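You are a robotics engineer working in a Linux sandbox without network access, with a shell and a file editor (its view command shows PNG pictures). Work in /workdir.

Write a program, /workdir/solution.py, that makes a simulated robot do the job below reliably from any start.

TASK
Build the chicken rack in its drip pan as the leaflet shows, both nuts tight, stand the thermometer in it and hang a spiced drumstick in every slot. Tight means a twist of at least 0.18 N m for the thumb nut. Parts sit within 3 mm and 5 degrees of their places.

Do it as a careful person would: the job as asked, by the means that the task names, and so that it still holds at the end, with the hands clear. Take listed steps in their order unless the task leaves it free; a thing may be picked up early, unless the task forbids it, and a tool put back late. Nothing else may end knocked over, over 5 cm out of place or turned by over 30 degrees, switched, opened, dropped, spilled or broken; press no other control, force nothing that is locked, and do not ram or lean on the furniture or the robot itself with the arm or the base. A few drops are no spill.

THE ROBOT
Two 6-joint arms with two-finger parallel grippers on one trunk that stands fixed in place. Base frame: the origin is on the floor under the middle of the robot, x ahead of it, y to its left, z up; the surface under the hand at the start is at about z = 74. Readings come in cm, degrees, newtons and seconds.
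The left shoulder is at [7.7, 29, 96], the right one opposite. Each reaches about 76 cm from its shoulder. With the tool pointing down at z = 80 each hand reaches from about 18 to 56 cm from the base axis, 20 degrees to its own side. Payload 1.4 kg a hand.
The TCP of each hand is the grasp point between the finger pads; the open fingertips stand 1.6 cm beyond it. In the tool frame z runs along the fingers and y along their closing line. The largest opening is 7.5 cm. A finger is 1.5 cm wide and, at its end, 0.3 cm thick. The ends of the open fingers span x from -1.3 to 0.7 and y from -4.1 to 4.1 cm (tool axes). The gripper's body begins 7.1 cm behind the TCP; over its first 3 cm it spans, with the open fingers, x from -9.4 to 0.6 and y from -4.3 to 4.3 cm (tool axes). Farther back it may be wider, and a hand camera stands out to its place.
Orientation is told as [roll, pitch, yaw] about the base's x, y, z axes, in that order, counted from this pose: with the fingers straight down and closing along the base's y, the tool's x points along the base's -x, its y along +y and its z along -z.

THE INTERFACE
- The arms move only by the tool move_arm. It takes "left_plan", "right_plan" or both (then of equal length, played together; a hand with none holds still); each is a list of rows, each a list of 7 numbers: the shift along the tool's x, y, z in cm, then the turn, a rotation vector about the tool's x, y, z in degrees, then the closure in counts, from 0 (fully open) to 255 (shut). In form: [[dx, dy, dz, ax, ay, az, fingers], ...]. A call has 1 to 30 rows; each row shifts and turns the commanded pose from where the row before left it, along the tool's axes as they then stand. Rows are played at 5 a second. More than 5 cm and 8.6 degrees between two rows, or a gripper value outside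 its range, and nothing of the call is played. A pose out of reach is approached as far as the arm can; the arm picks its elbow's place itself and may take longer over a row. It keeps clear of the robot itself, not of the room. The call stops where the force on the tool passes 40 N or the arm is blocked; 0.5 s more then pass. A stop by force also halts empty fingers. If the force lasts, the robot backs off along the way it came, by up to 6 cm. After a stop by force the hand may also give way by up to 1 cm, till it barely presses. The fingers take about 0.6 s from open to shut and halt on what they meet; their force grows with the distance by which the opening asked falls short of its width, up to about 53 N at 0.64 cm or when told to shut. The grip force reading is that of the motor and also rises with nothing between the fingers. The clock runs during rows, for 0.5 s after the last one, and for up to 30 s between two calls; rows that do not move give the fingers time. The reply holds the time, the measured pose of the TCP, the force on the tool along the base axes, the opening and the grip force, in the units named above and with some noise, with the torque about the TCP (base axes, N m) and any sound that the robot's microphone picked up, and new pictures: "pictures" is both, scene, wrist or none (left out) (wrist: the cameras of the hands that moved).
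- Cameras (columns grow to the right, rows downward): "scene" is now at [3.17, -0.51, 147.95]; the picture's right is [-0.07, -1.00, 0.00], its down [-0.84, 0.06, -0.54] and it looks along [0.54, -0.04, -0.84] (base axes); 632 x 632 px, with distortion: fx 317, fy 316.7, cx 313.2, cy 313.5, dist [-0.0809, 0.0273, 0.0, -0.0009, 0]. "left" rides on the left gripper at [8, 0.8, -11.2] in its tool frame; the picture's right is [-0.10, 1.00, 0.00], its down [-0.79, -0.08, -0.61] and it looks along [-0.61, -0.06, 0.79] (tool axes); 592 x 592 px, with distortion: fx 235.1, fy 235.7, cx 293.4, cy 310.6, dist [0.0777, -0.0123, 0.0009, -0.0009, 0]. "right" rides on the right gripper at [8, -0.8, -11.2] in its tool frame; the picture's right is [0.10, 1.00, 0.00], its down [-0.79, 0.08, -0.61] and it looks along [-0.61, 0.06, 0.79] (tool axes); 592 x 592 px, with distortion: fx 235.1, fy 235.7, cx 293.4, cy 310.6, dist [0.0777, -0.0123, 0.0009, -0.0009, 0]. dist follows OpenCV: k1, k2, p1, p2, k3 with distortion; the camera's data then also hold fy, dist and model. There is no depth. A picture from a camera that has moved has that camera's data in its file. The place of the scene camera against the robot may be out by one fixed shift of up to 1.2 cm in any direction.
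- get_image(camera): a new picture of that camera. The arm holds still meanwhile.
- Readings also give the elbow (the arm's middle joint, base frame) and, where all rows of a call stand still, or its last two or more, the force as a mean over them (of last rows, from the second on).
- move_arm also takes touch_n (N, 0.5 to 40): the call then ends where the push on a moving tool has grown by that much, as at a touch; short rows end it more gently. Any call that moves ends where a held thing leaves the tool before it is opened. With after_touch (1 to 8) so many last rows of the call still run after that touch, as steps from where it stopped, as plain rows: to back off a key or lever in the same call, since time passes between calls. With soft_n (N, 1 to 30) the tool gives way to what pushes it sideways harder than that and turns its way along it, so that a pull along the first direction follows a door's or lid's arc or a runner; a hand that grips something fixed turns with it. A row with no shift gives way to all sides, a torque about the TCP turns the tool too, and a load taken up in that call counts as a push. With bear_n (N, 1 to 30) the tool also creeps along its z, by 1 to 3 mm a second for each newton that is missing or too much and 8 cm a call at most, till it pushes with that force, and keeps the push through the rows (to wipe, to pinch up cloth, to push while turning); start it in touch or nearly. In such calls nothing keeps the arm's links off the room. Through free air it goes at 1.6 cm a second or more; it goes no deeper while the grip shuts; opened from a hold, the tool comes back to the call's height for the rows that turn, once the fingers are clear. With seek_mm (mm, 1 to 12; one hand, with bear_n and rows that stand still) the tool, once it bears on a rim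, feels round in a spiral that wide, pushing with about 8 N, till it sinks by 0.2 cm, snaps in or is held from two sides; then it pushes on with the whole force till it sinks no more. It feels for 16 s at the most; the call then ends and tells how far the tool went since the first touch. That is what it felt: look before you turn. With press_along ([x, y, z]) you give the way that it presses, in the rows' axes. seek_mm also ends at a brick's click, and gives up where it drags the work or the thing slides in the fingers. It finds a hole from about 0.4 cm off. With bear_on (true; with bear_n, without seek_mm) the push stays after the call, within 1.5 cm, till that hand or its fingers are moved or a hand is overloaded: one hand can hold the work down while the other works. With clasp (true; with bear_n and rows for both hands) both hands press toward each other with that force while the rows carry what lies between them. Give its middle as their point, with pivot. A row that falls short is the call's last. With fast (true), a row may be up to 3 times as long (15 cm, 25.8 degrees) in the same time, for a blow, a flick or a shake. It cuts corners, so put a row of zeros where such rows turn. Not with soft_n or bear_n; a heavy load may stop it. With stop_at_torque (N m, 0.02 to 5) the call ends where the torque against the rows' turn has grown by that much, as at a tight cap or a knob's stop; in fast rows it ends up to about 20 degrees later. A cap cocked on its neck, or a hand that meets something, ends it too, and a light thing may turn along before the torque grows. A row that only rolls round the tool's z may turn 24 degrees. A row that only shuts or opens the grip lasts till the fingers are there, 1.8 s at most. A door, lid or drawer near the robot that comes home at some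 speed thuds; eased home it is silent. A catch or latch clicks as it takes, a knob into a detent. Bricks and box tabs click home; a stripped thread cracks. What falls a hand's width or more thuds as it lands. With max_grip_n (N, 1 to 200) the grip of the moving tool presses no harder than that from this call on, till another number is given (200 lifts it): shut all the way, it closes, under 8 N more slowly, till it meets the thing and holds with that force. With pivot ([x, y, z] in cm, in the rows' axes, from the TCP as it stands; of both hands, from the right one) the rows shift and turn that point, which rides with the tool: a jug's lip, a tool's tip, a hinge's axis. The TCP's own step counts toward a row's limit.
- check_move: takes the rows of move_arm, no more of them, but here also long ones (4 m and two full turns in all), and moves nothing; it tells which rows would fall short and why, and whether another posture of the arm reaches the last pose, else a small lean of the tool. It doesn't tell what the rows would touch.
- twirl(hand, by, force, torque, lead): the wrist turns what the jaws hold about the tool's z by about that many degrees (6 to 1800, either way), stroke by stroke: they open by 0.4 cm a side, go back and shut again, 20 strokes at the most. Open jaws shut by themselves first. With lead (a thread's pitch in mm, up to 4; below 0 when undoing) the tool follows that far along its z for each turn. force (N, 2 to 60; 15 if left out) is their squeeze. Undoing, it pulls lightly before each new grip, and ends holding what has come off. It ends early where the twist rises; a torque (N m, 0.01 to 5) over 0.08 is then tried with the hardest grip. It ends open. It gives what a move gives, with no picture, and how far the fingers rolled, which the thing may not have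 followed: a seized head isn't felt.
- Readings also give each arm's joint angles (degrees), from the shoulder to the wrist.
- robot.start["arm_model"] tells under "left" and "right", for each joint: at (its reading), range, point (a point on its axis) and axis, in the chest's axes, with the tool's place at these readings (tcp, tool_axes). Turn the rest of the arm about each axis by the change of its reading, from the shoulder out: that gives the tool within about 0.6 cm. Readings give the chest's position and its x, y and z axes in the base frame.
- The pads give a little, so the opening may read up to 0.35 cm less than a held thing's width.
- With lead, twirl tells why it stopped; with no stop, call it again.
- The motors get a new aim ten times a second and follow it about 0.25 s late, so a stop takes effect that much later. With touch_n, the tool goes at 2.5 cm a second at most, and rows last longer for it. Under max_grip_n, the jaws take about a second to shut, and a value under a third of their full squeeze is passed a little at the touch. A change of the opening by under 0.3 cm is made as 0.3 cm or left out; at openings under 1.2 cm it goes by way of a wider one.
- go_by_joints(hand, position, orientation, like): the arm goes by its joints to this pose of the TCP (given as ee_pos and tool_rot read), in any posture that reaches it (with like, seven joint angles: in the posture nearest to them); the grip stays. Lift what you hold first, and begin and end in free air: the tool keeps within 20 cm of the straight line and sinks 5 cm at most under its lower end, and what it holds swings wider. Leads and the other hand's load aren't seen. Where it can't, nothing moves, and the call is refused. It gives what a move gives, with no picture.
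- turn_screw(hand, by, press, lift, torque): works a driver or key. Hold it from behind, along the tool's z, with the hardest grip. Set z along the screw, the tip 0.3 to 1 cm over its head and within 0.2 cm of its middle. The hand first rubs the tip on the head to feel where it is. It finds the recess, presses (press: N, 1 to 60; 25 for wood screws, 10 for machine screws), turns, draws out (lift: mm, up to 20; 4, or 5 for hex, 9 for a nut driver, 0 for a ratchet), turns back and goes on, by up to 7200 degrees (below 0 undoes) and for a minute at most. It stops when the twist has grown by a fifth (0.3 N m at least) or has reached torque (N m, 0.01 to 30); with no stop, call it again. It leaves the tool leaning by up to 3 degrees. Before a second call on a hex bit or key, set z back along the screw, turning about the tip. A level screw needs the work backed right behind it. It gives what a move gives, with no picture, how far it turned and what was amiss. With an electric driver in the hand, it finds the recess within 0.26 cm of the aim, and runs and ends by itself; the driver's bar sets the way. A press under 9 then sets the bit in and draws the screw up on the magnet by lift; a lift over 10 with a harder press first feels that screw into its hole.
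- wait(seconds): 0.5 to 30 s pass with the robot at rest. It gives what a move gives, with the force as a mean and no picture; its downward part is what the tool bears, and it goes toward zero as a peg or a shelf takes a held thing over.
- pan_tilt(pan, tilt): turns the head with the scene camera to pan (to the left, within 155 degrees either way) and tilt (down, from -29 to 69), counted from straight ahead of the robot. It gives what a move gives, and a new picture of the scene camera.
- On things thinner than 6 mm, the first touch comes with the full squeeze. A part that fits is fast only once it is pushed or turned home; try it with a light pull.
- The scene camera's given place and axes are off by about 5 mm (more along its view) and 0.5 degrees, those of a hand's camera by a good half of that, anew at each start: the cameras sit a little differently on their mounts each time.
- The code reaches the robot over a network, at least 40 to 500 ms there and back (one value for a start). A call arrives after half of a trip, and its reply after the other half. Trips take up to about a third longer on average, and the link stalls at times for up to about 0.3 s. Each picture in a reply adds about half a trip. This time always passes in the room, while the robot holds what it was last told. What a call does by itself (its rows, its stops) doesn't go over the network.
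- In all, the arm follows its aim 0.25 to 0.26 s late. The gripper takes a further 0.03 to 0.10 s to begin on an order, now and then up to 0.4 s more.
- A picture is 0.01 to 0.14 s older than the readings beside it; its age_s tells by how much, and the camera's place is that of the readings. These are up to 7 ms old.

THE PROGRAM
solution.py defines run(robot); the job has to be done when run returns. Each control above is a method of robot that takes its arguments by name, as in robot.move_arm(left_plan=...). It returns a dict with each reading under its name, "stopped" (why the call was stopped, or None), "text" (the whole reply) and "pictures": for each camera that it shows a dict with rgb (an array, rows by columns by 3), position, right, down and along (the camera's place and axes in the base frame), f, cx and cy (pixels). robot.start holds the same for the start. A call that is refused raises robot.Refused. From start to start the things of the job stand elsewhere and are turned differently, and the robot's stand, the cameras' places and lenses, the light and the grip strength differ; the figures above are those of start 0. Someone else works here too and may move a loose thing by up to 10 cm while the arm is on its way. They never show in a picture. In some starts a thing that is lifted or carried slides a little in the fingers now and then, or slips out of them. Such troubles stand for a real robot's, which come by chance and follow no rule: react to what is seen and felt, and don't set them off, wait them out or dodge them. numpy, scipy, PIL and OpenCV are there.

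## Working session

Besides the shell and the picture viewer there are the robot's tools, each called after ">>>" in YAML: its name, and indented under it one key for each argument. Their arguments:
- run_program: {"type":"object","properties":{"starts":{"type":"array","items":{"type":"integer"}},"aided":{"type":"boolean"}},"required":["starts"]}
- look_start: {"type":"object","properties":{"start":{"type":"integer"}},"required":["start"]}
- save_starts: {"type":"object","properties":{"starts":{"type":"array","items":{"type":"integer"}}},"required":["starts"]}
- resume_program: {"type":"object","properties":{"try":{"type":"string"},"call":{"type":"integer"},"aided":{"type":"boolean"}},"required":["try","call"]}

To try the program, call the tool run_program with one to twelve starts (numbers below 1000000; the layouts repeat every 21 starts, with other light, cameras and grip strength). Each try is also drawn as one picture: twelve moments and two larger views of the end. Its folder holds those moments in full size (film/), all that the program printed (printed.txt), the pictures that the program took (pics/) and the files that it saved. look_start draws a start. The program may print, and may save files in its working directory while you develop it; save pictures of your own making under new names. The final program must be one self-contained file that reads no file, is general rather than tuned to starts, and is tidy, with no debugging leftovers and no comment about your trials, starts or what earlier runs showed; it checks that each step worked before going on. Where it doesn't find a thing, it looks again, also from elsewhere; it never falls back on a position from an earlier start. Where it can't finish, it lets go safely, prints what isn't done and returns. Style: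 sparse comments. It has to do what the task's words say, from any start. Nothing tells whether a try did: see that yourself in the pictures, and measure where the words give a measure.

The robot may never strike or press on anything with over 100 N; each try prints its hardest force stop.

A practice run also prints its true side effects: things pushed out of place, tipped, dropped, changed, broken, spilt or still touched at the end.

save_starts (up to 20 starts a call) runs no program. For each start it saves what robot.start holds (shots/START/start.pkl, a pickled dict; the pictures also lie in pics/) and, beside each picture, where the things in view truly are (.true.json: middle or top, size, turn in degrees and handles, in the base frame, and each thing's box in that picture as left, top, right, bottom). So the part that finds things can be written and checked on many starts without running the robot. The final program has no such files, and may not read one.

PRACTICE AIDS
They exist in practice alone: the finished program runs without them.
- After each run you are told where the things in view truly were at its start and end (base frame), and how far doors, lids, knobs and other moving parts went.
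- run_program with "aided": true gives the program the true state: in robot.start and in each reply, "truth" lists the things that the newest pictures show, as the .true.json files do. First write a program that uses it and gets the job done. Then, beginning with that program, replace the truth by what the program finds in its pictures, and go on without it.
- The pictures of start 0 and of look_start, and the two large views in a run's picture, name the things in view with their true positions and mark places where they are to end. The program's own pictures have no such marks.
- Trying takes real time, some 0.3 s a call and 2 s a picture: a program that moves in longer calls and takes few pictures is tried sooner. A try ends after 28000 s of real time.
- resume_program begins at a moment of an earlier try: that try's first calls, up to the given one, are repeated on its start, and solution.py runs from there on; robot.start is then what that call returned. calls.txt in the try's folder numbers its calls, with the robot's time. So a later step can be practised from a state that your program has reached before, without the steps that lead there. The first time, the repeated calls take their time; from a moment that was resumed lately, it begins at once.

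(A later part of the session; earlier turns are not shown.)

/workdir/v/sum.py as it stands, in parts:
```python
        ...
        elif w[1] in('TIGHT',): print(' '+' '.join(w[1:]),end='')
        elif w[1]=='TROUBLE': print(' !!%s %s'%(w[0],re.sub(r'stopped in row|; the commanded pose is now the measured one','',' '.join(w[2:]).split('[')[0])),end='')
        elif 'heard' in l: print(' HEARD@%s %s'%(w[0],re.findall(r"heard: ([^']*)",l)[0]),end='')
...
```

>>> run_program:
  starts: [22,3,25,26,6,31,32,13,35,15,16,17]
  aided: true

```text
start 22: the program ran to its end; ended at 1729 s after 953 calls; force stops 0; side effects: none; picture: runs/030_start22/film.png
truly, at the start (base frame, cm): drip pan middle [52.9, -3.8, 75.0], turned -91.0 degrees; rack upright middle [38.3, -43.2, 82.2], turned -84.0 degrees; rack upright middle [44.0, -41.0, 82.2], turned -90.0 degrees; cross brace middle [54.1, 44.0, 74.6], turned -76.0 degrees; slotted rail middle [46.7, 32.2, 75.0], turned -94.0 degrees; oven thermometer middle [51.7, -47.4, 75.8], turned 64.0 degrees; spiced drumstick middle [37.5, 14.5, 76.5], turned -178.0 degrees; spiced drumstick middle [44.5, 14.8, 76.5], turned -178.0 degrees; spiced drumstick middle [51.5, 15.1, 76.5], turned -178.0 degrees; spiced drumstick middle [58.4, 15.4, 76.5], turned -178.0 degrees; spiced drumstick middle [65.4, 15.7, 76.5], turned -178.0 degrees; spiced drumstick middle [36.9, -25.7, 76.5], turned 4.0 degrees; spiced drumstick middle [43.9, -25.2, 76.5], turned 4.0 degrees; spiced drumstick middle [50.8, -24.8, 76.5], turned 4.0 degrees; spiced drumstick middle [57.8, -24.3, 76.5], turned 4.0 degrees; spiced drumstick middle [64.8, -23.8, 76.5], turned 4.0 degrees
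truly, at the end (base frame, cm): drip pan middle [44.4, -5.4, 75.0], turned -91.0 degrees; rack upright middle [31.0, -5.3, 82.6], turned 89.0 degrees; cross brace middle [44.4, -5.4, 76.2], turned -90.0 degrees; slotted rail middle [44.4, -5.4, 90.2], turned -90.0 degrees; oven thermometer middle [44.4, -5.3, 88.3], turned 147.0 degrees; spiced drumstick middle [53.5, -2.0, 85.0], turned 0.0 degrees; spiced drumstick middle [48.8, -2.1, 85.0], turned 0.0 degrees; spiced drumstick middle [44.5, -2.3, 85.0], turned 1.0 degrees; spiced drumstick middle [39.6, -2.3, 85.0], turned 0.0 degrees; spiced drumstick middle [35.1, -2.3, 85.0], turned 36.0 degrees; spiced drumstick middle [48.8, -8.6, 85.0], turned -180.0 degrees; spiced drumstick middle [53.7, -8.7, 85.0], turned 108.0 degrees; spiced drumstick middle [44.2, -8.5, 85.0], turned 180.0 degrees; spiced drumstick middle [39.6, -9.1, 85.0], turned 179.0 degrees; spiced drumstick middle [35.3, -8.6, 85.0], turned 144.0 degrees; thumb nut middle [57.8, -5.5, 90.4], turned -8.0 degrees
open: 0

start 3: the program ran to its end; ended at 2203 s after 1054 calls; force stops 1, the hardest at 40 N; side effects: none; picture: runs/030_start3/film.png
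truly, at the start (base frame, cm): drip pan middle [44.9, -10.4, 75.0], turned 87.0 degrees; rack upright middle [33.7, -47.5, 82.2], turned -79.0 degrees; rack upright middle [40.3, -46.7, 82.2], turned -92.0 degrees; cross brace middle [49.4, 39.4, 74.6], turned -87.0 degrees; slotted rail middle [43.9, 29.3, 75.0], turned -93.0 degrees; oven thermometer middle [27.2, -47.7, 75.8], turned 6.0 degrees; spiced drumstick middle [32.9, 14.6, 76.5], turned 176.0 degrees; spiced drumstick middle [39.9, 14.1, 76.5], turned 176.0 degrees; spiced drumstick middle [46.9, 13.7, 76.5], turned 176.0 degrees; spiced drumstick middle [53.9, 13.2, 76.5], turned 176.0 degrees; spiced drumstick middle [60.9, 12.8, 76.5], turned 176.0 degrees; spiced drumstick middle [31.8, -28.9, 76.5], turned -5.0 degrees; spiced drumstick middle [38.7, -29.5, 76.5], turned -5.0 degrees; spiced drumstick middle [45.7, -30.2, 76.5], turned -5.0 degrees; spiced drumstick middle [52.7, -30.8, 76.5], turned -5.0 degrees; spiced drumstick middle [59.6, -31.4, 76.5], turned -5.0 degrees
truly, at the end (base frame, cm): drip pan middle [44.8, -10.4, 75.0], turned 87.0 degrees; rack upright middle [31.5, -9.7, 82.6], turned -93.0 degrees; rack upright middle [58.2, -11.1, 82.6], turned -93.0 degrees; slotted rail middle [44.8, -10.4, 90.2], turned -93.0 degrees; oven thermometer middle [44.9, -10.3, 88.3], turned 51.0 degrees; spiced drumstick middle [49.7, -7.5, 85.0], turned -3.0 degrees; spiced drumstick middle [54.3, -7.7, 85.0], turned -3.0 degrees; spiced drumstick middle [40.5, -6.8, 85.0], turned -3.0 degrees; spiced drumstick middle [45.1, -7.2, 85.0], turned -3.0 degrees; spiced drumstick middle [35.9, -6.6, 85.0], turned -3.0 degrees; spiced drumstick middle [54.0, -14.1, 85.0], turned 176.0 degrees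; spiced drumstick middle [49.1, -13.9, 85.0], turned 177.0 degrees; spiced drumstick middle [44.6, -13.6, 85.0], turned 177.0 degrees; spiced drumstick middle [35.6, -13.2, 85.0], turned 177.0 degrees; spiced drumstick middle [39.9, -13.7, 85.0], turned 177.0 degrees; thumb nut middle [31.5, -9.7, 90.4], turned -138.0 degrees
open: 0

start 25: the program ran to its end; ended at 923 s after 495 calls; force stops 0; side effects: none; picture: runs/030_start25/film.png
truly, at the start (base frame, cm): drip pan middle [36.1, -5.2, 75.0], turned -80.0 degrees; rack upright middle [22.7, -44.5, 82.2], turned -84.0 degrees; rack upright middle [30.7, -46.0, 82.2], turned -102.0 degrees; cross brace middle [34.9, 41.1, 74.6], turned -91.0 degrees; slotted rail middle [37.6, 29.2, 75.0], turned -87.0 degrees; oven thermometer middle [55.2, -49.7, 75.8], turned -49.0 degrees; spiced drumstick middle [20.0, 14.9, 76.5], turned 179.0 degrees; spiced drumstick middle [27.0, 14.8, 76.5], turned 179.0 degrees; spiced drumstick middle [34.0, 14.6, 76.5], turned 179.0 degrees; spiced drumstick middle [41.0, 14.5, 76.5], turned 179.0 degrees; spiced drumstick middle [48.0, 14.4, 76.5], turned 179.0 degrees; spiced drumstick middle [22.4, -25.7, 76.5], turned -2.0 degrees; spiced drumstick middle [29.4, -25.9, 76.5], turned -2.0 degrees; spiced drumstick middle [36.4, -26.2, 76.5], turned -2.0 degrees; spiced drumstick middle [43.4, -26.5, 76.5], turned -2.0 degrees; spiced drumstick middle [50.4, -26.7, 76.5], turned -2.0 degrees
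truly, at the end (base frame, cm): drip pan middle [36.2, -5.2, 75.0], turned -80.0 degrees; rack upright middle [23.0, -7.5, 82.6], turned -81.0 degrees; rack upright middle [49.4, -3.0, 82.6], turned -80.0 degrees; cross brace middle [36.1, -5.3, 76.2], turned -80.0 degrees; slotted rail middle [36.1, -5.2, 90.2], turned 100.0 degrees; oven thermometer middle [55.2, -49.7, 75.8], turned -49.0 degrees; spiced drumstick middle [20.0, 14.9, 76.5], turned 179.0 degrees; spiced drumstick middle [27.0, 14.8, 76.5], turned 179.0 degrees; spiced drumstick middle [34.0, 14.6, 76.5], turned 179.0 degrees; spiced drumstick middle [41.0, 14.5, 76.5], turned 179.0 degrees; spiced drumstick middle [48.0, 14.4, 76.5], turned 179.0 degrees; spiced drumstick middle [22.4, -25.7, 76.5], turned -2.0 degrees; spiced drumstick middle [29.4, -25.9, 76.5], turned -2.0 degrees; spiced drumstick middle [36.4, -26.2, 76.5], turned -2.0 degrees; spiced drumstick middle [43.4, -26.5, 76.5], turned -2.0 degrees; spiced drumstick middle [50.4, -26.7, 76.5], turned -2.0 degrees
open: 12

start 26: the program ran to its end; ended at 2023 s after 937 calls; force stops 0; side effects: none; picture: runs/030_start26/film.png
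truly, at the start (base frame, cm): drip pan middle [52.7, -2.4, 75.0], turned -90.0 degrees; rack upright middle [36.1, -40.2, 82.2], turned -79.0 degrees; rack upright middle [51.5, -38.9, 82.2], turned -113.0 degrees; cross brace middle [52.6, 44.3, 74.6], turned -104.0 degrees; slotted rail middle [49.0, 32.7, 75.0], turned -89.0 degrees; oven thermometer middle [69.1, -44.7, 75.8], turned 134.0 degrees; spiced drumstick middle [36.9, 16.6, 76.5], turned -177.0 degrees; spiced drumstick middle [43.8, 16.9, 76.5], turned -177.0 degrees; spiced drumstick middle [50.8, 17.2, 76.5], turned -177.0 degrees; spiced drumstick middle [57.8, 17.5, 76.5], turned -177.0 degrees; spiced drumstick middle [64.8, 17.8, 76.5], turned -177.0 degrees; spiced drumstick middle [35.5, -24.9, 76.5], turned 3.0 degrees; spiced drumstick middle [42.4, -24.6, 76.5], turned 3.0 degrees; spiced drumstick middle [49.4, -24.2, 76.5], turned 3.0 degrees; spiced drumstick middle [56.4, -23.9, 76.5], turned 3.0 degrees; spiced drumstick middle [63.4, -23.5, 76.5], turned 3.0 degrees
truly, at the end (base frame, cm): drip pan middle [44.9, -3.7, 75.0], turned -90.0 degrees; rack upright middle [31.6, -3.8, 82.6], turned -90.0 degrees; rack upright middle [58.2, -3.5, 82.6], turned -90.0 degrees; cross brace middle [44.9, -3.6, 76.2], turned -89.0 degrees; slotted rail middle [44.9, -3.6, 90.2], turned -89.0 degrees; oven thermometer middle [44.9, -3.6, 88.3], turned 149.0 degrees; spiced drumstick middle [49.4, -0.4, 85.0], turned 1.0 degrees; spiced drumstick middle [54.0, -0.3, 85.0], turned 1.0 degrees; spiced drumstick middle [44.8, -0.3, 85.0], turned 1.0 degrees; spiced drumstick middle [40.1, -0.4, 85.0], turned 1.0 degrees; spiced drumstick middle [35.6, -0.6, 85.0], turned 37.0 degrees;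 spiced drumstick middle [49.4, -6.9, 85.0], turned -180.0 degrees; spiced drumstick middle [54.2, -6.7, 85.0], turned -179.0 degrees; spiced drumstick middle [44.9, -7.3, 85.0], turned -180.0 degrees; spiced drumstick middle [40.2, -7.0, 85.0], turned -179.0 degrees; spiced drumstick middle [35.7, -6.9, 85.0], turned -179.0 degrees
open: 0

start 6: the program ran to its end; ended at 881 s after 412 calls; force stops 0; side effects: none; picture: runs/030_start6/film.png
truly, at the start (base frame, cm): drip pan middle [43.4, -1.7, 75.0], turned -82.0 degrees; rack upright middle [33.7, -42.7, 82.2], turned -86.0 degrees; rack upright middle [41.5, -38.2, 82.2], turned -68.0 degrees; cross brace middle [50.2, 43.3, 74.6], turned 97.0 degrees; slotted rail middle [44.9, 33.7, 75.0], turned -86.0 degrees; oven thermometer middle [57.1, -52.3, 75.8], turned -41.0 degrees; spiced drumstick middle [31.2, 17.5, 76.5], turned -179.0 degrees; spiced drumstick middle [38.2, 17.6, 76.5], turned -179.0 degrees; spiced drumstick middle [45.2, 17.7, 76.5], turned -179.0 degrees; spiced drumstick middle [52.2, 17.8, 76.5], turned -179.0 degrees; spiced drumstick middle [59.2, 17.9, 76.5], turned -179.0 degrees; spiced drumstick middle [31.8, -22.0, 76.5], turned 1.0 degrees; spiced drumstick middle [38.8, -21.9, 76.5], turned 1.0 degrees; spiced drumstick middle [45.8, -21.7, 76.5], turned 1.0 degrees; spiced drumstick middle [52.8, -21.6, 76.5], turned 1.0 degrees; spiced drumstick middle [59.8, -21.4, 76.5], turned 1.0 degrees
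truly, at the end (base frame, cm): drip pan middle [43.5, -1.7, 75.0], turned -82.0 degrees; rack upright middle [30.2, -3.5, 82.6], turned -83.0 degrees; rack upright middle [56.7, 0.1, 82.6], turned -82.0 degrees; cross brace middle [43.4, -1.7, 76.2], turned 98.0 degrees; slotted rail middle [43.4, -1.7, 90.2], turned -82.0 degrees; oven thermometer middle [57.1, -52.3, 75.8], turned -41.0 degrees; spiced drumstick middle [31.2, 17.5, 76.5], turned -179.0 degrees; spiced drumstick middle [38.2, 17.6, 76.5], turned -179.0 degrees; spiced drumstick middle [45.2, 17.7, 76.5], turned -179.0 degrees; spiced drumstick middle [52.2, 17.8, 76.5], turned -179.0 degrees; spiced drumstick middle [59.2, 17.9, 76.5], turned -179.0 degrees; spiced drumstick middle [31.8, -22.0, 76.5], turned 1.0 degrees; spiced drumstick middle [38.8, -21.9, 76.5], turned 1.0 degrees; spiced drumstick middle [45.8, -21.7, 76.5], turned 1.0 degrees; spiced drumstick middle [52.8, -21.6, 76.5], turned 1.0 degrees; spiced drumstick middle [59.8, -21.4, 76.5], turned 1.0 degrees
open: 12

start 31: the program ran to its end; ended at 2384 s after 1014 calls; force stops 0; side effects: cr block was pushed out of place; picture: runs/030_start31/film.png
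truly, at the start (base frame, cm): drip pan middle [56.2, -2.6, 75.0], turned -86.0 degrees; rack upright middle [43.1, -46.0, 82.2], turned -79.0 degrees; rack upright middle [57.2, -46.1, 82.2], turned -81.0 degrees; cross brace middle [51.0, 46.0, 74.6], turned -98.0 degrees; slotted rail middle [54.0, 35.0, 75.0], turned -94.0 degrees; oven thermometer middle [75.2, -35.5, 75.8], turned 24.0 degrees; spiced drumstick middle [42.1, 18.8, 76.5], turned 178.0 degrees; spiced drumstick middle [49.1, 18.6, 76.5], turned 178.0 degrees; spiced drumstick middle [56.1, 18.4, 76.5], turned 178.0 degrees; spiced drumstick middle [63.1, 18.2, 76.5], turned 178.0 degrees; spiced drumstick middle [70.1, 18.1, 76.5], turned 178.0 degrees; spiced drumstick middle [40.9, -22.0, 76.5], turned 0.0 degrees; spiced drumstick middle [47.9, -22.0, 76.5], turned 0.0 degrees; spiced drumstick middle [54.9, -22.0, 76.5], turned 0.0 degrees; spiced drumstick middle [61.9, -22.0, 76.5], turned 0.0 degrees; spiced drumstick middle [68.9, -22.0, 76.5], turned 0.0 degrees
truly, at the end (base frame, cm): drip pan middle [43.6, -2.2, 75.0], turned -86.0 degrees; rack upright middle [30.3, -3.1, 82.6], turned -86.0 degrees; cross brace middle [43.6, -2.3, 76.2], turned -86.0 degrees; slotted rail middle [43.5, -2.2, 90.2], turned -86.0 degrees; oven thermometer middle [43.6, -2.1, 88.3], turned -105.0 degrees; spiced drumstick middle [52.5, 1.6, 85.0], turned 4.0 degrees; spiced drumstick middle [48.1, 1.2, 85.0], turned 4.0 degrees; spiced drumstick middle [43.5, 0.9, 85.0], turned 4.0 degrees; spiced drumstick middle [38.9, 0.6, 85.0], turned 40.0 degrees; spiced drumstick middle [34.2, 0.3, 85.0], turned 39.0 degrees; spiced drumstick middle [52.8, -5.0, 85.0], turned 75.0 degrees; spiced drumstick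 middle [48.5, -5.0, 85.0], turned -177.0 degrees; spiced drumstick middle [43.8, -5.5, 85.0], turned -176.0 degrees; spiced drumstick middle [39.0, -5.8, 85.0], turned -176.0 degrees; spiced drumstick middle [34.4, -6.0, 85.0], turned 148.0 degrees; thumb nut middle [56.9, -1.4, 90.4], turned 90.0 degrees
open: 0

start 32: the program ran to its end; ended at 1808 s after 926 calls; force stops 0; side effects: none; picture: runs/030_start32/film.png
truly, at the start (base frame, cm): drip pan middle [46.7, -2.4, 75.0], turned -91.0 degrees; rack upright middle [32.1, -36.5, 82.2], turned -68.0 degrees; rack upright middle [42.8, -38.5, 82.2], turned -83.0 degrees; cross brace middle [40.6, 44.3, 74.6], turned -93.0 degrees; slotted rail middle [43.8, 33.8, 75.0], turned -86.0 degrees; oven thermometer middle [67.5, -39.6, 75.8], turned -35.0 degrees; spiced drumstick middle [32.6, 18.1, 76.5], turned 176.0 degrees; spiced drumstick middle [39.6, 17.7, 76.5], turned 176.0 degrees; spiced drumstick middle [46.6, 17.2, 76.5], turned 176.0 degrees; spiced drumstick middle [53.6, 16.8, 76.5], turned 176.0 degrees; spiced drumstick middle [60.5, 16.4, 76.5], turned 176.0 degrees; spiced drumstick middle [32.8, -22.7, 76.5], turned 6.0 degrees; spiced drumstick middle [39.8, -22.0, 76.5], turned 6.0 degrees; spiced drumstick middle [46.7, -21.2, 76.5], turned 6.0 degrees; spiced drumstick middle [53.7, -20.4, 76.5], turned 6.0 degrees; spiced drumstick middle [60.6, -19.6, 76.5], turned 6.0 degrees
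truly, at the end (base frame, cm): drip pan middle [43.2, -1.4, 75.0], turned -91.0 degrees; rack upright middle [29.8, -1.2, 82.6], turned -91.0 degrees; rack upright middle [56.5, -1.6, 82.6], turned -91.0 degrees; slotted rail middle [43.1, -1.4, 90.2], turned -91.0 degrees; oven thermometer middle [43.2, -1.5, 88.3], turned 99.0 degrees; spiced drumstick middle [47.8, 1.7, 85.0], turned -1.0 degrees; spiced drumstick middle [43.2, 1.8, 85.0], turned -1.0 degrees; spiced drumstick middle [52.5, 1.7, 85.0], turned -1.0 degrees; spiced drumstick middle [38.6, 1.9, 85.0], turned 1.0 degrees; spiced drumstick middle [33.9, 1.9, 85.0], turned -24.0 degrees; spiced drumstick middle [52.3, -4.9, 85.0], turned 119.0 degrees; spiced drumstick middle [47.8, -4.7, 85.0], turned 179.0 degrees; spiced drumstick middle [42.9, -4.7, 85.0], turned 179.0 degrees; spiced drumstick middle [38.4, -4.6, 85.0], turned 179.0 degrees; spiced drumstick middle [34.0, -4.5, 85.0], turned 143.0 degrees; thumb nut middle [29.8, -1.2, 90.4], turned -153.0 degrees
open: 0

start 13: the program ran to its end; ended at 1921 s after 963 calls; force stops 0; side effects: none; picture: runs/030_start13/film.png
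truly, at the start (base frame, cm): drip pan middle [48.9, -3.3, 75.0], turned -90.0 degrees; rack upright middle [33.9, -43.8, 82.2], turned -93.0 degrees; rack upright middle [39.0, -43.0, 82.2], turned -94.0 degrees; cross brace middle [44.3, 44.1, 74.6], turned -85.0 degrees; slotted rail middle [47.8, 33.7, 75.0], turned -90.0 degrees; oven thermometer middle [66.1, -52.1, 75.8], turned -152.0 degrees; spiced drumstick middle [34.7, 16.6, 76.5], turned -174.0 degrees; spiced drumstick middle [41.7, 17.4, 76.5], turned -174.0 degrees; spiced drumstick middle [48.6, 18.2, 76.5], turned -174.0 degrees; spiced drumstick middle [55.6, 19.0, 76.5], turned -174.0 degrees; spiced drumstick middle [62.5, 19.8, 76.5], turned -174.0 degrees; spiced drumstick middle [37.4, -24.7, 76.5], turned 2.0 degrees; spiced drumstick middle [44.4, -24.5, 76.5], turned 2.0 degrees; spiced drumstick middle [51.4, -24.3, 76.5], turned 2.0 degrees; spiced drumstick middle [58.4, -24.1, 76.5], turned 2.0 degrees; spiced drumstick middle [65.4, -23.8, 76.5], turned 2.0 degrees
truly, at the end (base frame, cm): drip pan middle [43.6, -3.7, 75.0], turned -90.0 degrees; rack upright middle [30.3, -3.7, 82.6], turned 90.0 degrees; cross brace middle [43.6, -3.7, 76.2], turned -90.0 degrees; slotted rail middle [43.6, -3.6, 90.2], turned -90.0 degrees; oven thermometer middle [43.7, -3.6, 88.3], turned 117.0 degrees; spiced drumstick middle [48.2, -0.4, 85.0], turned 1.0 degrees; spiced drumstick middle [34.5, -7.2, 85.0], turned 0.0 degrees; spiced drumstick middle [43.7, -0.4, 85.0], turned 0.0 degrees; spiced drumstick middle [52.7, -0.5, 85.0], turned 1.0 degrees; spiced drumstick middle [39.0, -0.4, 85.0], turned 36.0 degrees; spiced drumstick middle [53.0, -6.9, 85.0], turned -180.0 degrees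; spiced drumstick middle [48.2, -7.2, 85.0], turned -180.0 degrees; spiced drumstick middle [43.6, -7.0, 85.0], turned -180.0 degrees; spiced drumstick middle [39.0, -6.8, 85.0], turned 175.0 degrees; spiced drumstick middle [34.2, -0.5, 85.0], turned 147.0 degrees; thumb nut middle [30.3, -3.7, 90.4], turned 95.0 degrees
open: 0

start 35: the program ran to its end; ended at 1738 s after 905 calls; force stops 0; side effects: none; picture: runs/030_start35/film.png
truly, at the start (base frame, cm): drip pan middle [42.6, -1.2, 75.0], turned -90.0 degrees; rack upright middle [26.2, -37.5, 82.2], turned -87.0 degrees; rack upright middle [33.8, -37.6, 82.2], turned -103.0 degrees; cross brace middle [37.4, 45.6, 74.6], turned 87.0 degrees; slotted rail middle [38.1, 34.2, 75.0], turned -103.0 degrees; oven thermometer middle [56.3, -34.0, 75.8], turned 77.0 degrees; spiced drumstick middle [26.6, 17.3, 76.5], turned 180.0 degrees; spiced drumstick middle [33.6, 17.3, 76.5], turned 180.0 degrees; spiced drumstick middle [40.6, 17.2, 76.5], turned 180.0 degrees; spiced drumstick middle [47.6, 17.2, 76.5], turned 180.0 degrees; spiced drumstick middle [54.6, 17.2, 76.5], turned 180.0 degrees; spiced drumstick middle [27.8, -23.4, 76.5], turned 5.0 degrees; spiced drumstick middle [34.7, -22.7, 76.5], turned 5.0 degrees; spiced drumstick middle [41.7, -22.1, 76.5], turned 5.0 degrees; spiced drumstick middle [48.7, -21.4, 76.5], turned 5.0 degrees; spiced drumstick middle [55.7, -20.8, 76.5], turned 5.0 degrees
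truly, at the end (base frame, cm): drip pan middle [42.6, -1.2, 75.0], turned -90.0 degrees; rack upright middle [55.9, -1.2, 82.6], turned -90.0 degrees; rack upright middle [29.2, -1.2, 82.6], turned -90.0 degrees; cross brace middle [42.6, -1.2, 76.2], turned 90.0 degrees; slotted rail middle [42.6, -1.2, 90.2], turned -90.0 degrees; oven thermometer middle [42.6, -1.2, 88.3], turned 135.0 degrees; spiced drumstick middle [33.4, 2.1, 85.0], turned 1.0 degrees; spiced drumstick middle [42.5, 2.2, 85.0], turned 0.0 degrees; spiced drumstick middle [51.8, 2.3, 85.0], turned 0.0 degrees; spiced drumstick middle [47.0, 2.4, 85.0], turned -64.0 degrees; spiced drumstick middle [37.9, 2.2, 85.0], turned 0.0 degrees; spiced drumstick middle [47.1, -4.3, 85.0], turned 180.0 degrees; spiced drumstick middle [51.8, -4.3, 85.0], turned 180.0 degrees; spiced drumstick middle [42.5, -4.3, 85.0], turned 168.0 degrees; spiced drumstick middle [37.9, -4.4, 85.0], turned 180.0 degrees; spiced drumstick middle [33.4, -4.3, 85.0], turned 179.0 degrees
open: 0

start 15: the program ran to its end; ended at 1755 s after 960 calls; force stops 0; side effects: none; picture: runs/030_start15/film.png
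truly, at the start (base frame, cm): drip pan middle [45.1, -3.2, 75.0], turned -90.0 degrees; rack upright middle [32.1, -45.6, 82.2], turned -89.0 degrees; rack upright middle [39.5, -39.9, 82.2], turned -89.0 degrees; cross brace middle [43.2, 41.9, 74.6], turned -86.0 degrees; slotted rail middle [56.4, 31.0, 75.0], turned -96.0 degrees; oven thermometer middle [65.3, -33.4, 75.8], turned 122.0 degrees; spiced drumstick middle [33.2, 14.8, 76.5], turned -180.0 degrees; spiced drumstick middle [40.2, 14.8, 76.5], turned -180.0 degrees; spiced drumstick middle [47.2, 14.8, 76.5], turned -180.0 degrees; spiced drumstick middle [54.2, 14.8, 76.5], turned -180.0 degrees; spiced drumstick middle [61.2, 14.8, 76.5], turned -180.0 degrees; spiced drumstick middle [29.4, -25.4, 76.5], turned 4.0 degrees; spiced drumstick middle [36.4, -24.9, 76.5], turned 4.0 degrees; spiced drumstick middle [43.4, -24.5, 76.5], turned 4.0 degrees; spiced drumstick middle [50.3, -24.0, 76.5], turned 4.0 degrees; spiced drumstick middle [57.3, -23.5, 76.5], turned 4.0 degrees
truly, at the end (base frame, cm): drip pan middle [45.2, -3.2, 75.0], turned -90.0 degrees; rack upright middle [31.8, -3.2, 82.6], turned -90.0 degrees; cross brace middle [45.2, -3.2, 76.2], turned -90.0 degrees; slotted rail middle [45.2, -3.1, 90.2], turned -90.0 degrees; oven thermometer middle [45.2, -3.1, 88.3], turned 9.0 degrees; spiced drumstick middle [40.5, 0.1, 85.0], turned 0.0 degrees; spiced drumstick middle [45.0, 0.1, 85.0], turned 0.0 degrees; spiced drumstick middle [54.2, 0.0, 85.0], turned 0.0 degrees; spiced drumstick middle [49.8, 0.0, 85.0], turned 0.0 degrees; spiced drumstick middle [36.0, 0.1, 85.0], turned 0.0 degrees; spiced drumstick middle [54.2, -6.5, 85.0], turned 180.0 degrees; spiced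 drumstick middle [49.6, -6.3, 85.0], turned 180.0 degrees; spiced drumstick middle [45.1, -6.4, 85.0], turned 180.0 degrees; spiced drumstick middle [40.6, -6.3, 85.0], turned 168.0 degrees; spiced drumstick middle [36.0, -6.3, 85.0], turned -168.0 degrees; thumb nut middle [31.8, -3.2, 90.4], turned -173.0 degrees
open: 0

start 16: the program ran to its end; ended at 1726 s after 938 calls; force stops 0; side effects: none; picture: runs/030_start16/film.png
truly, at the start (base frame, cm): drip pan middle [41.0, -3.7, 75.0], turned -86.0 degrees; rack upright middle [25.5, -42.8, 82.2], turned -102.0 degrees; rack upright middle [38.4, -37.4, 82.2], turned -109.0 degrees; cross brace middle [34.4, 45.0, 74.6], turned 102.0 degrees; slotted rail middle [40.0, 32.2, 75.0], turned 99.0 degrees; oven thermometer middle [63.0, -42.9, 75.8], turned 61.0 degrees; spiced drumstick middle [26.0, 14.3, 76.5], turned -180.0 degrees; spiced drumstick middle [33.0, 14.3, 76.5], turned -180.0 degrees; spiced drumstick middle [40.0, 14.3, 76.5], turned -180.0 degrees; spiced drumstick middle [47.0, 14.3, 76.5], turned -180.0 degrees; spiced drumstick middle [54.0, 14.3, 76.5], turned -180.0 degrees; spiced drumstick middle [25.7, -22.8, 76.5], turned -1.0 degrees; spiced drumstick middle [32.7, -22.9, 76.5], turned -1.0 degrees; spiced drumstick middle [39.7, -23.0, 76.5], turned -1.0 degrees; spiced drumstick middle [46.7, -23.1, 76.5], turned -1.0 degrees; spiced drumstick middle [53.7, -23.1, 76.5], turned -1.0 degrees
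truly, at the end (base frame, cm): drip pan middle [40.9, -3.7, 75.0], turned -86.0 degrees; rack upright middle [27.6, -4.7, 82.6], turned -86.0 degrees; rack upright middle [54.3, -2.7, 82.6], turned -86.0 degrees; cross brace middle [40.9, -3.7, 76.2], turned 94.0 degrees; slotted rail middle [40.8, -3.7, 90.2], turned 94.0 degrees; oven thermometer middle [40.9, -3.6, 88.3], turned 165.0 degrees; spiced drumstick middle [31.4, -1.1, 85.0], turned 4.0 degrees; spiced drumstick middle [35.9, -0.4, 85.0], turned 5.0 degrees; spiced drumstick middle [45.0, 0.0, 85.0], turned 4.0 degrees; spiced drumstick middle [40.6, -0.4, 85.0], turned 5.0 degrees; spiced drumstick middle [49.7, 0.4, 85.0], turned 53.0 degrees; spiced drumstick middle [41.2, -6.8, 85.0], turned -176.0 degrees; spiced drumstick middle [50.1, -6.3, 85.0], turned -176.0 degrees; spiced drumstick middle [45.5, -6.8, 85.0], turned -176.0 degrees; spiced drumstick middle [36.3, -7.2, 85.0], turned -176.0 degrees; spiced drumstick middle [31.8, -7.6, 85.0], turned -176.0 degrees
open: 0

start 17: the program ran to its end; ended at 1792 s after 954 calls; force stops 0; side effects: none; picture: runs/030_start17/film.png
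truly, at the start (base frame, cm): drip pan middle [52.1, -5.6, 75.0], turned -91.0 degrees; rack upright middle [36.5, -40.2, 82.2], turned -93.0 degrees; rack upright middle [49.2, -41.1, 82.2], turned -71.0 degrees; cross brace middle [44.6, 46.2, 74.6], turned 83.0 degrees; slotted rail middle [53.6, 33.3, 75.0], turned -105.0 degrees; oven thermometer middle [37.3, -50.4, 75.8], turned 178.0 degrees; spiced drumstick middle [37.3, 14.0, 76.5], turned 177.0 degrees; spiced drumstick middle [44.3, 13.7, 76.5], turned 177.0 degrees; spiced drumstick middle [51.3, 13.4, 76.5], turned 177.0 degrees; spiced drumstick middle [58.3, 13.1, 76.5], turned 177.0 degrees; spiced drumstick middle [65.3, 12.8, 76.5], turned 177.0 degrees; spiced drumstick middle [38.2, -23.6, 76.5], turned 1.0 degrees; spiced drumstick middle [45.2, -23.5, 76.5], turned 1.0 degrees; spiced drumstick middle [52.2, -23.3, 76.5], turned 1.0 degrees; spiced drumstick middle [59.2, -23.2, 76.5], turned 1.0 degrees; spiced drumstick middle [66.2, -23.0, 76.5], turned 1.0 degrees
truly, at the end (base frame, cm): drip pan middle [44.8, -6.2, 75.0], turned -87.0 degrees; rack upright middle [31.5, -7.0, 82.6], turned 93.0 degrees; rack upright middle [58.1, -5.5, 82.6], turned -87.0 degrees; slotted rail middle [44.8, -6.2, 90.2], turned -87.0 degrees; oven thermometer middle [44.8, -6.2, 88.3], turned 124.0 degrees; spiced drumstick middle [53.9, -2.5, 85.0], turned 3.0 degrees; spiced drumstick middle [49.2, -2.6, 85.0], turned 3.0 degrees; spiced drumstick middle [44.5, -2.9, 85.0], turned 3.0 degrees; spiced drumstick middle [40.0, -3.3, 85.0], turned 3.0 degrees; spiced drumstick middle [35.5, -2.5, 85.0], turned 12.0 degrees; spiced drumstick middle [54.0, -8.8, 85.0], turned -177.0 degrees; spiced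 drumstick middle [49.6, -9.1, 85.0], turned -177.0 degrees; spiced drumstick middle [44.8, -9.7, 85.0], turned -178.0 degrees; spiced drumstick middle [40.2, -9.7, 85.0], turned -178.0 degrees; spiced drumstick middle [35.7, -9.9, 85.0], turned 147.0 degrees; thumb nut middle [58.1, -5.5, 90.4], turned 94.0 degrees
open: 0
```

```bash
cd /workdir; python v/sum.py '030_start*' | sed 's/ | [0-9]* d[0-9]*: L0\.[012][0-9]//g; s/; the commanded pose is now the measured one//' | grep -vE "^  [0-9]+ (far upright|near upright|brace|rail|thermometer|d1|d6):( os?){0,4}( S-?[0-9.]+)?( os?){0,4}( S-?[0-9.]+)? L0\.[0-4][0-9]$" | cut -c1-420
```

```text
== 030_start3
  99 brace: os S0.0 o os S-0.9 o L0.06
  164 rail: o o o S-0.4 o o o o o o S-0.9 L0.15
  262 near nut: o o o S-0.5 L0.08 TIGHT 2180 0.34 9
  396 far nut: o o os S-0.6 L0.08 TIGHT 2152 0.35 17
  608 d1: L0.14 | 689 d4: !!708 the hand does not get to the drumstick  | 708 d4: !!725 the hand does not get to the drumstick  | 726 d4: !!728  3 (right hand): the force on the tool passed its limit at 40 N (the readings are from after the stop)  | 728 d4: DETOUR L0.19 | 815 d5: DETOUR !!864 the hand does not get to the drumstick 
  897 d6: L0.11 | 999 d10: DETOUR L0.06
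 END 1054 0 open, sim 1882 wall 2797
== 030_start6
  201 near nut: o o o S-0.6 L0.06 TIGHT 2177 0.38 9
  331 far nut: o o o o S-0.4 HEARD@388 thud !!393 the nut is not where it was 
  408 far nut: !!408 there is no grip on the nut 
  408 far nut: !!408 there is no grip on the nut 
  408 far nut: !!408 there is no grip on the nut 
  408 far nut: !!408 there is no grip on the nut 
  408 far nut: !!408 there is no grip on the nut 
 END 412 12 open, sim 880 wall 1132
== 030_start13
  206 near nut: o o o S-0.6 L0.06 TIGHT 2178 0.40 9
  338 far nut: o o o S-0.5 L0.05 TIGHT 2199 0.37 21
  525 thermometer: DETOUR o o S-0.6 L0.09
  587 d1: L0.09 | 670 d4: DETOUR L0.07
  748 d6: L0.09 | 819 d9: DETOUR L0.04 | 864 d10: DETOUR !!869 the drumstick is not where it was  | 912 d10: DETOUR L0.21
 END 963 0 open, sim 1921 wall 2478
== 030_start15
  91 brace: o S0.1 o S-0.5 o L0.16
  200 near nut: o o o S-0.6 L0.04 TIGHT 2171 0.35 9
  330 far nut: o o o S-0.6 L0.06 TIGHT 2185 0.38 28
  536 thermometer: DETOUR !!564 the thermometer is not where it was 
  644 d1: L0.13 | 756 d5: DETOUR L0.15
  804 d6: L0.10 | 906 d10: DETOUR L0.02
 END 960 0 open, sim 1472 wall 2296
== 030_start16
  205 near nut: o o o S-0.5 L0.06 TIGHT 2171 0.35 9
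  338 far nut: o o o S-0.6 L0.07 TIGHT 2182 0.42 20
  542 thermometer: DETOUR o o S-0.5 L0.18
  606 d1: L0.08 | 688 d4: DETOUR L0.10 | 739 d5: DETOUR L0.05
  784 d6: !!811 that is beyond the reach of the left arm 
 END 938 0 open, sim 1674 wall 2330
== 030_start17
  240 near nut: o o o o S-0.6 L0.05 TIGHT 2180 0.39 9
  381 far nut: o o os S-0.6 L0.06 TIGHT 2196 0.34 25
  624 d1: L0.10 | 706 d4: DETOUR L0.08 | 754 d5: DETOUR L0.07
  802 d6: L0.11 | 902 d10: DETOUR L0.25
 END 954 0 open, sim 1518 wall 2352
== 030_start22
  226 near nut: o o o S-0.5 L0.06 TIGHT 2173 0.36 9
  364 far nut: o o o S-0.6 L0.04 TIGHT 2182 0.40 21
  547 thermometer: DETOUR o S-0.7 L0.09
  603 d1: !!626 the drumstick did not go into its slot 
  628 d1: L0.04 | 700 d4: DETOUR L0.29 | 756 d5: DETOUR L0.05
  805 d6: L0.16 | 907 d10: DETOUR L0.07
 END 953 0 open, sim 1470 wall 2346
== 030_start25
  117 brace: !!132  6 (left hand): the held thing left the tool 
  187 rail: !!194 the rail is not where it was 
  204 rail: o o S-0.6 o o o o o o os S-1.4 o o o S-0.5 L0.15
  312 near nut: !!334 the hand does not get to the nut 
  335 near nut: o o o o S-0.5 L0.07 TIGHT 2176 0.38 9
  493 far nut: !!493 there is no grip on the nut 
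  493 far nut: !!493 there is no grip on the nut 
  493 far nut: !!493 there is no grip on the nut 
  493 far nut: !!493 there is no grip on the nut 
  493 far nut: !!493 there is no grip on the nut 
  493 far nut: !!493 there is no grip on the nut 
 END 495 12 open, sim 922 wall 1187
== 030_start26
  213 near nut: o o os S-0.8 L0.05 TIGHT 2158 0.34 9
  340 far nut: o o o S-0.5 L0.04 TIGHT 2177 0.41 22
  532 thermometer: DETOUR o o S-0.8 L0.07
  605 d1: L0.08 | 685 d4: !!698 the hand does not get to the drumstick  | 699 d4: !!711 the hand does not get to the drumstick  | 744 d5: DETOUR L0.17
  792 d6: L0.05 | 892 d10: DETOUR L0.02
 END 937 0 open, sim 1728 wall 2521
== 030_start31
  206 near nut: o o o S-0.6 L0.03 TIGHT 2178 0.39 9
  342 far nut: o o o S-0.6 L0.03 TIGHT 2181 0.35 25
  533 thermometer: DETOUR !!551 the hand does not get to the thermometer 
  552 thermometer: DETOUR !!556 the thermometer is not where it was 
  567 thermometer: DETOUR !!572 the thermometer is not where it was 
  583 thermometer: DETOUR !!587 the thermometer is not where it was 
  599 thermometer: DETOUR !!604 the thermometer is not where it was 
  616 thermometer: DETOUR o o S-0.4 L0.08
  678 d1: L0.14 | 756 d4: DETOUR L0.11 | 800 d5: DETOUR L0.06
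  843 d6: L0.05 | 920 d9: DETOUR L0.11 | 967 d10: DETOUR L0.08
 END 1014 0 open, sim 2007 wall 2922
== 030_start32
  153 rail: o o S-0.6 o o o o o S-0.9 L0.11
  233 near nut: o o o S-0.5 L0.05 TIGHT 2176 0.37 9
  359 far nut: o o o S-0.5 L0.05 TIGHT 2184 0.46 27
  560 thermometer: DETOUR o o S-0.6 L0.07
  623 d1: !!649 that is beyond the reach of the right arm 
  651 d1: L0.02 | 741 d5: DETOUR L0.09
  783 d6: L0.07 | 882 d10: DETOUR L0.15
 END 926 0 open, sim 1542 wall 2371
== 030_start35
  195 near nut: o o o o S-0.4 L0.04 TIGHT 2173 0.36 9
  327 far nut: o o os S-0.7 L0.10 TIGHT 2166 0.40 25
  516 thermometer: DETOUR o o o S-0.5 L0.10
  737 d6: L0.11 | 763 d7: !!792 that is beyond the reach of the left arm 
 END 905 0 open, sim 1591 wall 2343
```

```bash
cd /workdir
awk '$1>=331 && $1<=408' runs/030_start6/dbg.txt | cut -c1-200
```

```text
 331 see r inn 0.12 nu9 d99999997 | pa 0.95 moved 0.01/0.0 | nu 0.97 moved 0.05/0.0
 331 STEP the far nut 703.5 465.3
 331 PLAN nut 0s right w 2.85 4.5 at [ 72. -31.  76.] q [-2. 83. 32. 18. 86. -4.] to [56.  0. 91.] q [32. 44. 72. 17. 95.  6.] cost 3.3 1.1 4.8
 339 see r inn 0.14  d | nu 0.95 moved 0.01/0.0
 341 see r inn 0.18  d | nu 0.98 moved 0.01/0.0
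 343 see r inn 0.17  d | nu 0.87 moved 0.02/0.0
 347 settle [0.61 0.16 1.  ] [ 0.45 -0.04  1.05] [ 0.23 -0.03  0.37] [ 0.25 -0.03  0.46] [-0.08 -0.02 -0.08]
 348 jaws (0, 30) 2.82 26.5
 350 see r inn 0.09  d | nu 0.80 moved 0.32/0.1
 356 see rl inn 0.12 0.05 th9 bl8 d544479 | pa 0.88 moved 0.05/0.0 | nu 0.77 moved 0.09/0.3
 359 see rl inn 0.10 0.05 bl8 d65879 | pa 0.86 moved 0.01/0.0 | nu 0.87 moved 1.28/11.9 [-0.97 -0.43  0.07]
 359   over [-1.24 -0.36  0.04 -5.3  10.93  0.55]
 364 settle [-1.24 -0.36  0.04] [-0.44 -0.15  0.17] [-0.19 -0.07 -0.02] [-0.12 -0.07  0.16] [0.04 0.02 0.01] [ 0.04  0.01 -0.02]
 366 see rl inn 0.07 0.06 bl8 d5878 | pa 0.86 moved 0.02/0.0 | nu 0.66 moved 0.10/1.4 [-0.88 -0.34 -0.17]
 366   over [ 0.14  0.07 -0.12 -2.72  4.8   0.41]
 369 settle [ 0.14  0.07 -0.12] [ 0.04 -0.01 -0.11] [ 0.04 -0.    0.1 ] [ 0.03 -0.    0.06]
 371   felt [-0.    0.35 -0.45 -1.8   3.27  0.4 ] [-0.4 -0.4  1.7]
 374 see rl inn 0.10 0.07 bl9 d3979 | pa 0.92 moved 0.02/0.0 | nu 0.82 moved 0.01/0.4 [-0.85 -0.35 -0.19]
 374   over [ 0.09  0.38  0.13 -1.29  1.82  0.36]
 376 settle [0.09 0.38 0.13] [-0.01  0.03 -0.09] [ 0.01  0.02 -0.07]
 378 see rl inn 0.03 0.06 bl9 d3979 | pa 0.90 moved 0.01/0.0 | nu 0.80 moved 0.00/0.1 [-0.8  -0.28 -0.19]
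 378   over [ 0.04  0.04 -0.07 -2.47  1.92 -0.  ]
 382 settle [ 0.04  0.04 -0.07] [ 0.01  0.03 -0.04] [ 0.02  0.03 -0.06] [ 0.03  0.01 -0.05] [ 0.04  0.02 -0.04]
 383   down [ 0.04 -0.   -0.38 -3.12  2.57  0.12] [-1.8 -1.4  1.5] [0.1  0.06 1.  ]
 385 see rl inn 0.05 0.06  d4977 | pa 0.90 moved 0.02/0.0 | nu 0.80 moved 0.09/0.1 [-0.85 -0.4  -0.19]
 385   seen [-0.08 -0.06 -0.42 -3.17  2.57  0.22]
 386   home [-0.06 -0.06 -0.43 -3.19  2.56  0.17] [-1.9  0.   1.3]
 388 TEXT ['heard: thud']
 391 see rl inn 0.11 0.07 th9 bl9 d64946 | pa 0.90 moved 0.00/0.0 | nu 0.12 moved 0.00/0.0
 393 see rl inn 0.03 0.02 th9 bl9 d65948 | pa 0.89 moved 0.00/0.0 | nu 0.14 moved 0.00/0.0
 393 TROUBLE the nut is not where it was ['fit_nut2286', 'leave2153', 'confirm1701']
 396 see l inn 0.11  d9999799 | pa 0.80 moved 0.01/0.0 | nu 0.13 moved 0.00/0.0
 400 see l inn 0.22 pa8 d9999
 402 see l inn 0.09 pa8 d990
 403 find nut 1s 0.62(66,-0) 0.30(55,7) 0.26(48,6) 0.22(52,1)
 406 see r inn 0.10 pa8 d9 | nu 0.79 moved 0.57/0.1
 408 see r inn 0.05 pa8 d99 | nu 0.67 moved 0.22/16.8
 408 STEP the far nut 859.5 845.8
 408 TROUBLE there is no grip on the nut ['fit_nut2275', 'bring1995', 'plan1900']
 408 STEP the far nut 859.5 845.8
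 408 TROUBLE there is no grip on the nut ['fit_nut2275', 'bring1995', 'plan1900']
 408 STEP the far nut 859.5 845.8
 408 TROUBLE there is no grip on the nut ['fit_nut2275', 'bring1995', 'plan1900']
 408 STEP the far nut 859.5 845.8
 408 TROUBLE there is no grip on the nut ['fit_nut2275', 'bring1995', 'plan1900']
 408 STEP the far nut 859.5 845.8
 408 TROUBLE there is no grip on the nut ['fit_nut2275', 'bring1995', 'plan1900']
```

```bash
cd /workdir; sed -n 1,30p v/show.py | cut -c1-220 | head -14; v/py v/show.py 030_start6 330 350:nut1,0,0,1:3.5 355:nut1,0,0,1:3.5 356:nut1,0,0,1:3.5 358:nut1,0,0,1:3.5 359:nut1,0,0,1:3.5 377:nut1,0,0,1:3.5 378:nut1,0,0,1:3.5 408 2>&1 | tail -3
```

```text
# show.py run size call[:kind[:half]] ... : overlays of the logged world on logged pictures
exec(open('/workdir/v/lib.py').read())
def world_at(r):
    w=World(pickle.load(open('/workdir/shots/0/start.pkl','rb'))); (cam,p),=r['pictures'].items()
    things,w.x,rd=r['world'][:3]; w.q,w.side,w.width,w.head=rd
    for t,(k,par,loc) in zip(w.things,things): t.known,t.local,t.parent=k,loc,w.things[par] if isinstance(par,int) else par
    v=View(cam,p); v.readings=rd
    if len(r['world'])>3: w.mount=r['world'][3]
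    return w,v
if __name__=='__main__':
    want=[a.split(':') for a in sys.argv[3:]]; size=int(sys.argv[2]); R={}; ims=[]
    for n,kw,r in load_log(sys.argv[1],lambda n:str(n) in [a[0] for a in want]):
        for p in (r.get('pictures') or {}).values(): R[p['n']]=r
    for a in want:
    box=(*v.project(apply(inv(w.camera(v.camera)[0])@w.pose(t),[float(x) for x in k[1:]] or (0,0,0))),int(a[2]) if len(a)>2 else 100)
                                                                                                      ~~~^^^^^^
ValueError: invalid literal for int() with base 10: '3.5'
```

```bash
cd /workdir; sed -n 15,22p v/show.py | cut -c1-260; v/py v/show.py 030_start6 330 350:nut,0,0,1:70 355:nut,0,0,1:70 356:nut,0,0,1:50 408:nut,0,0,1:150 358:nut,0,0,1:70 359:nut,0,0,1:50 377:nut,0,0,1:70 378:nut,0,0,1:50 2>&1 | tail -3
```

```text
        w,v=world_at(R[int(a[0])]); box=None
        if len(a)>1 and a[1]:
            k=a[1].split(','); t=(w.held('left') or w.held('right')) if k[0]=='h' else k[0] if k[0] in HANDS else w.all(k[0].rstrip('0123456789'))[int(k[0][-1]) if k[0][-1].isdigit() else 0]
            box=(*v.project(apply(inv(w.camera(v.camera)[0])@w.pose(t),[float(x) for x in k[1:]] or (0,0,0))),int(a[2]) if len(a)>2 else 100)
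        ims.append(overlay(w,v,size,box,w.things if len(a)>3 else ()))
    sheet(ims,max(1,min(len(ims),1500//size)))
```

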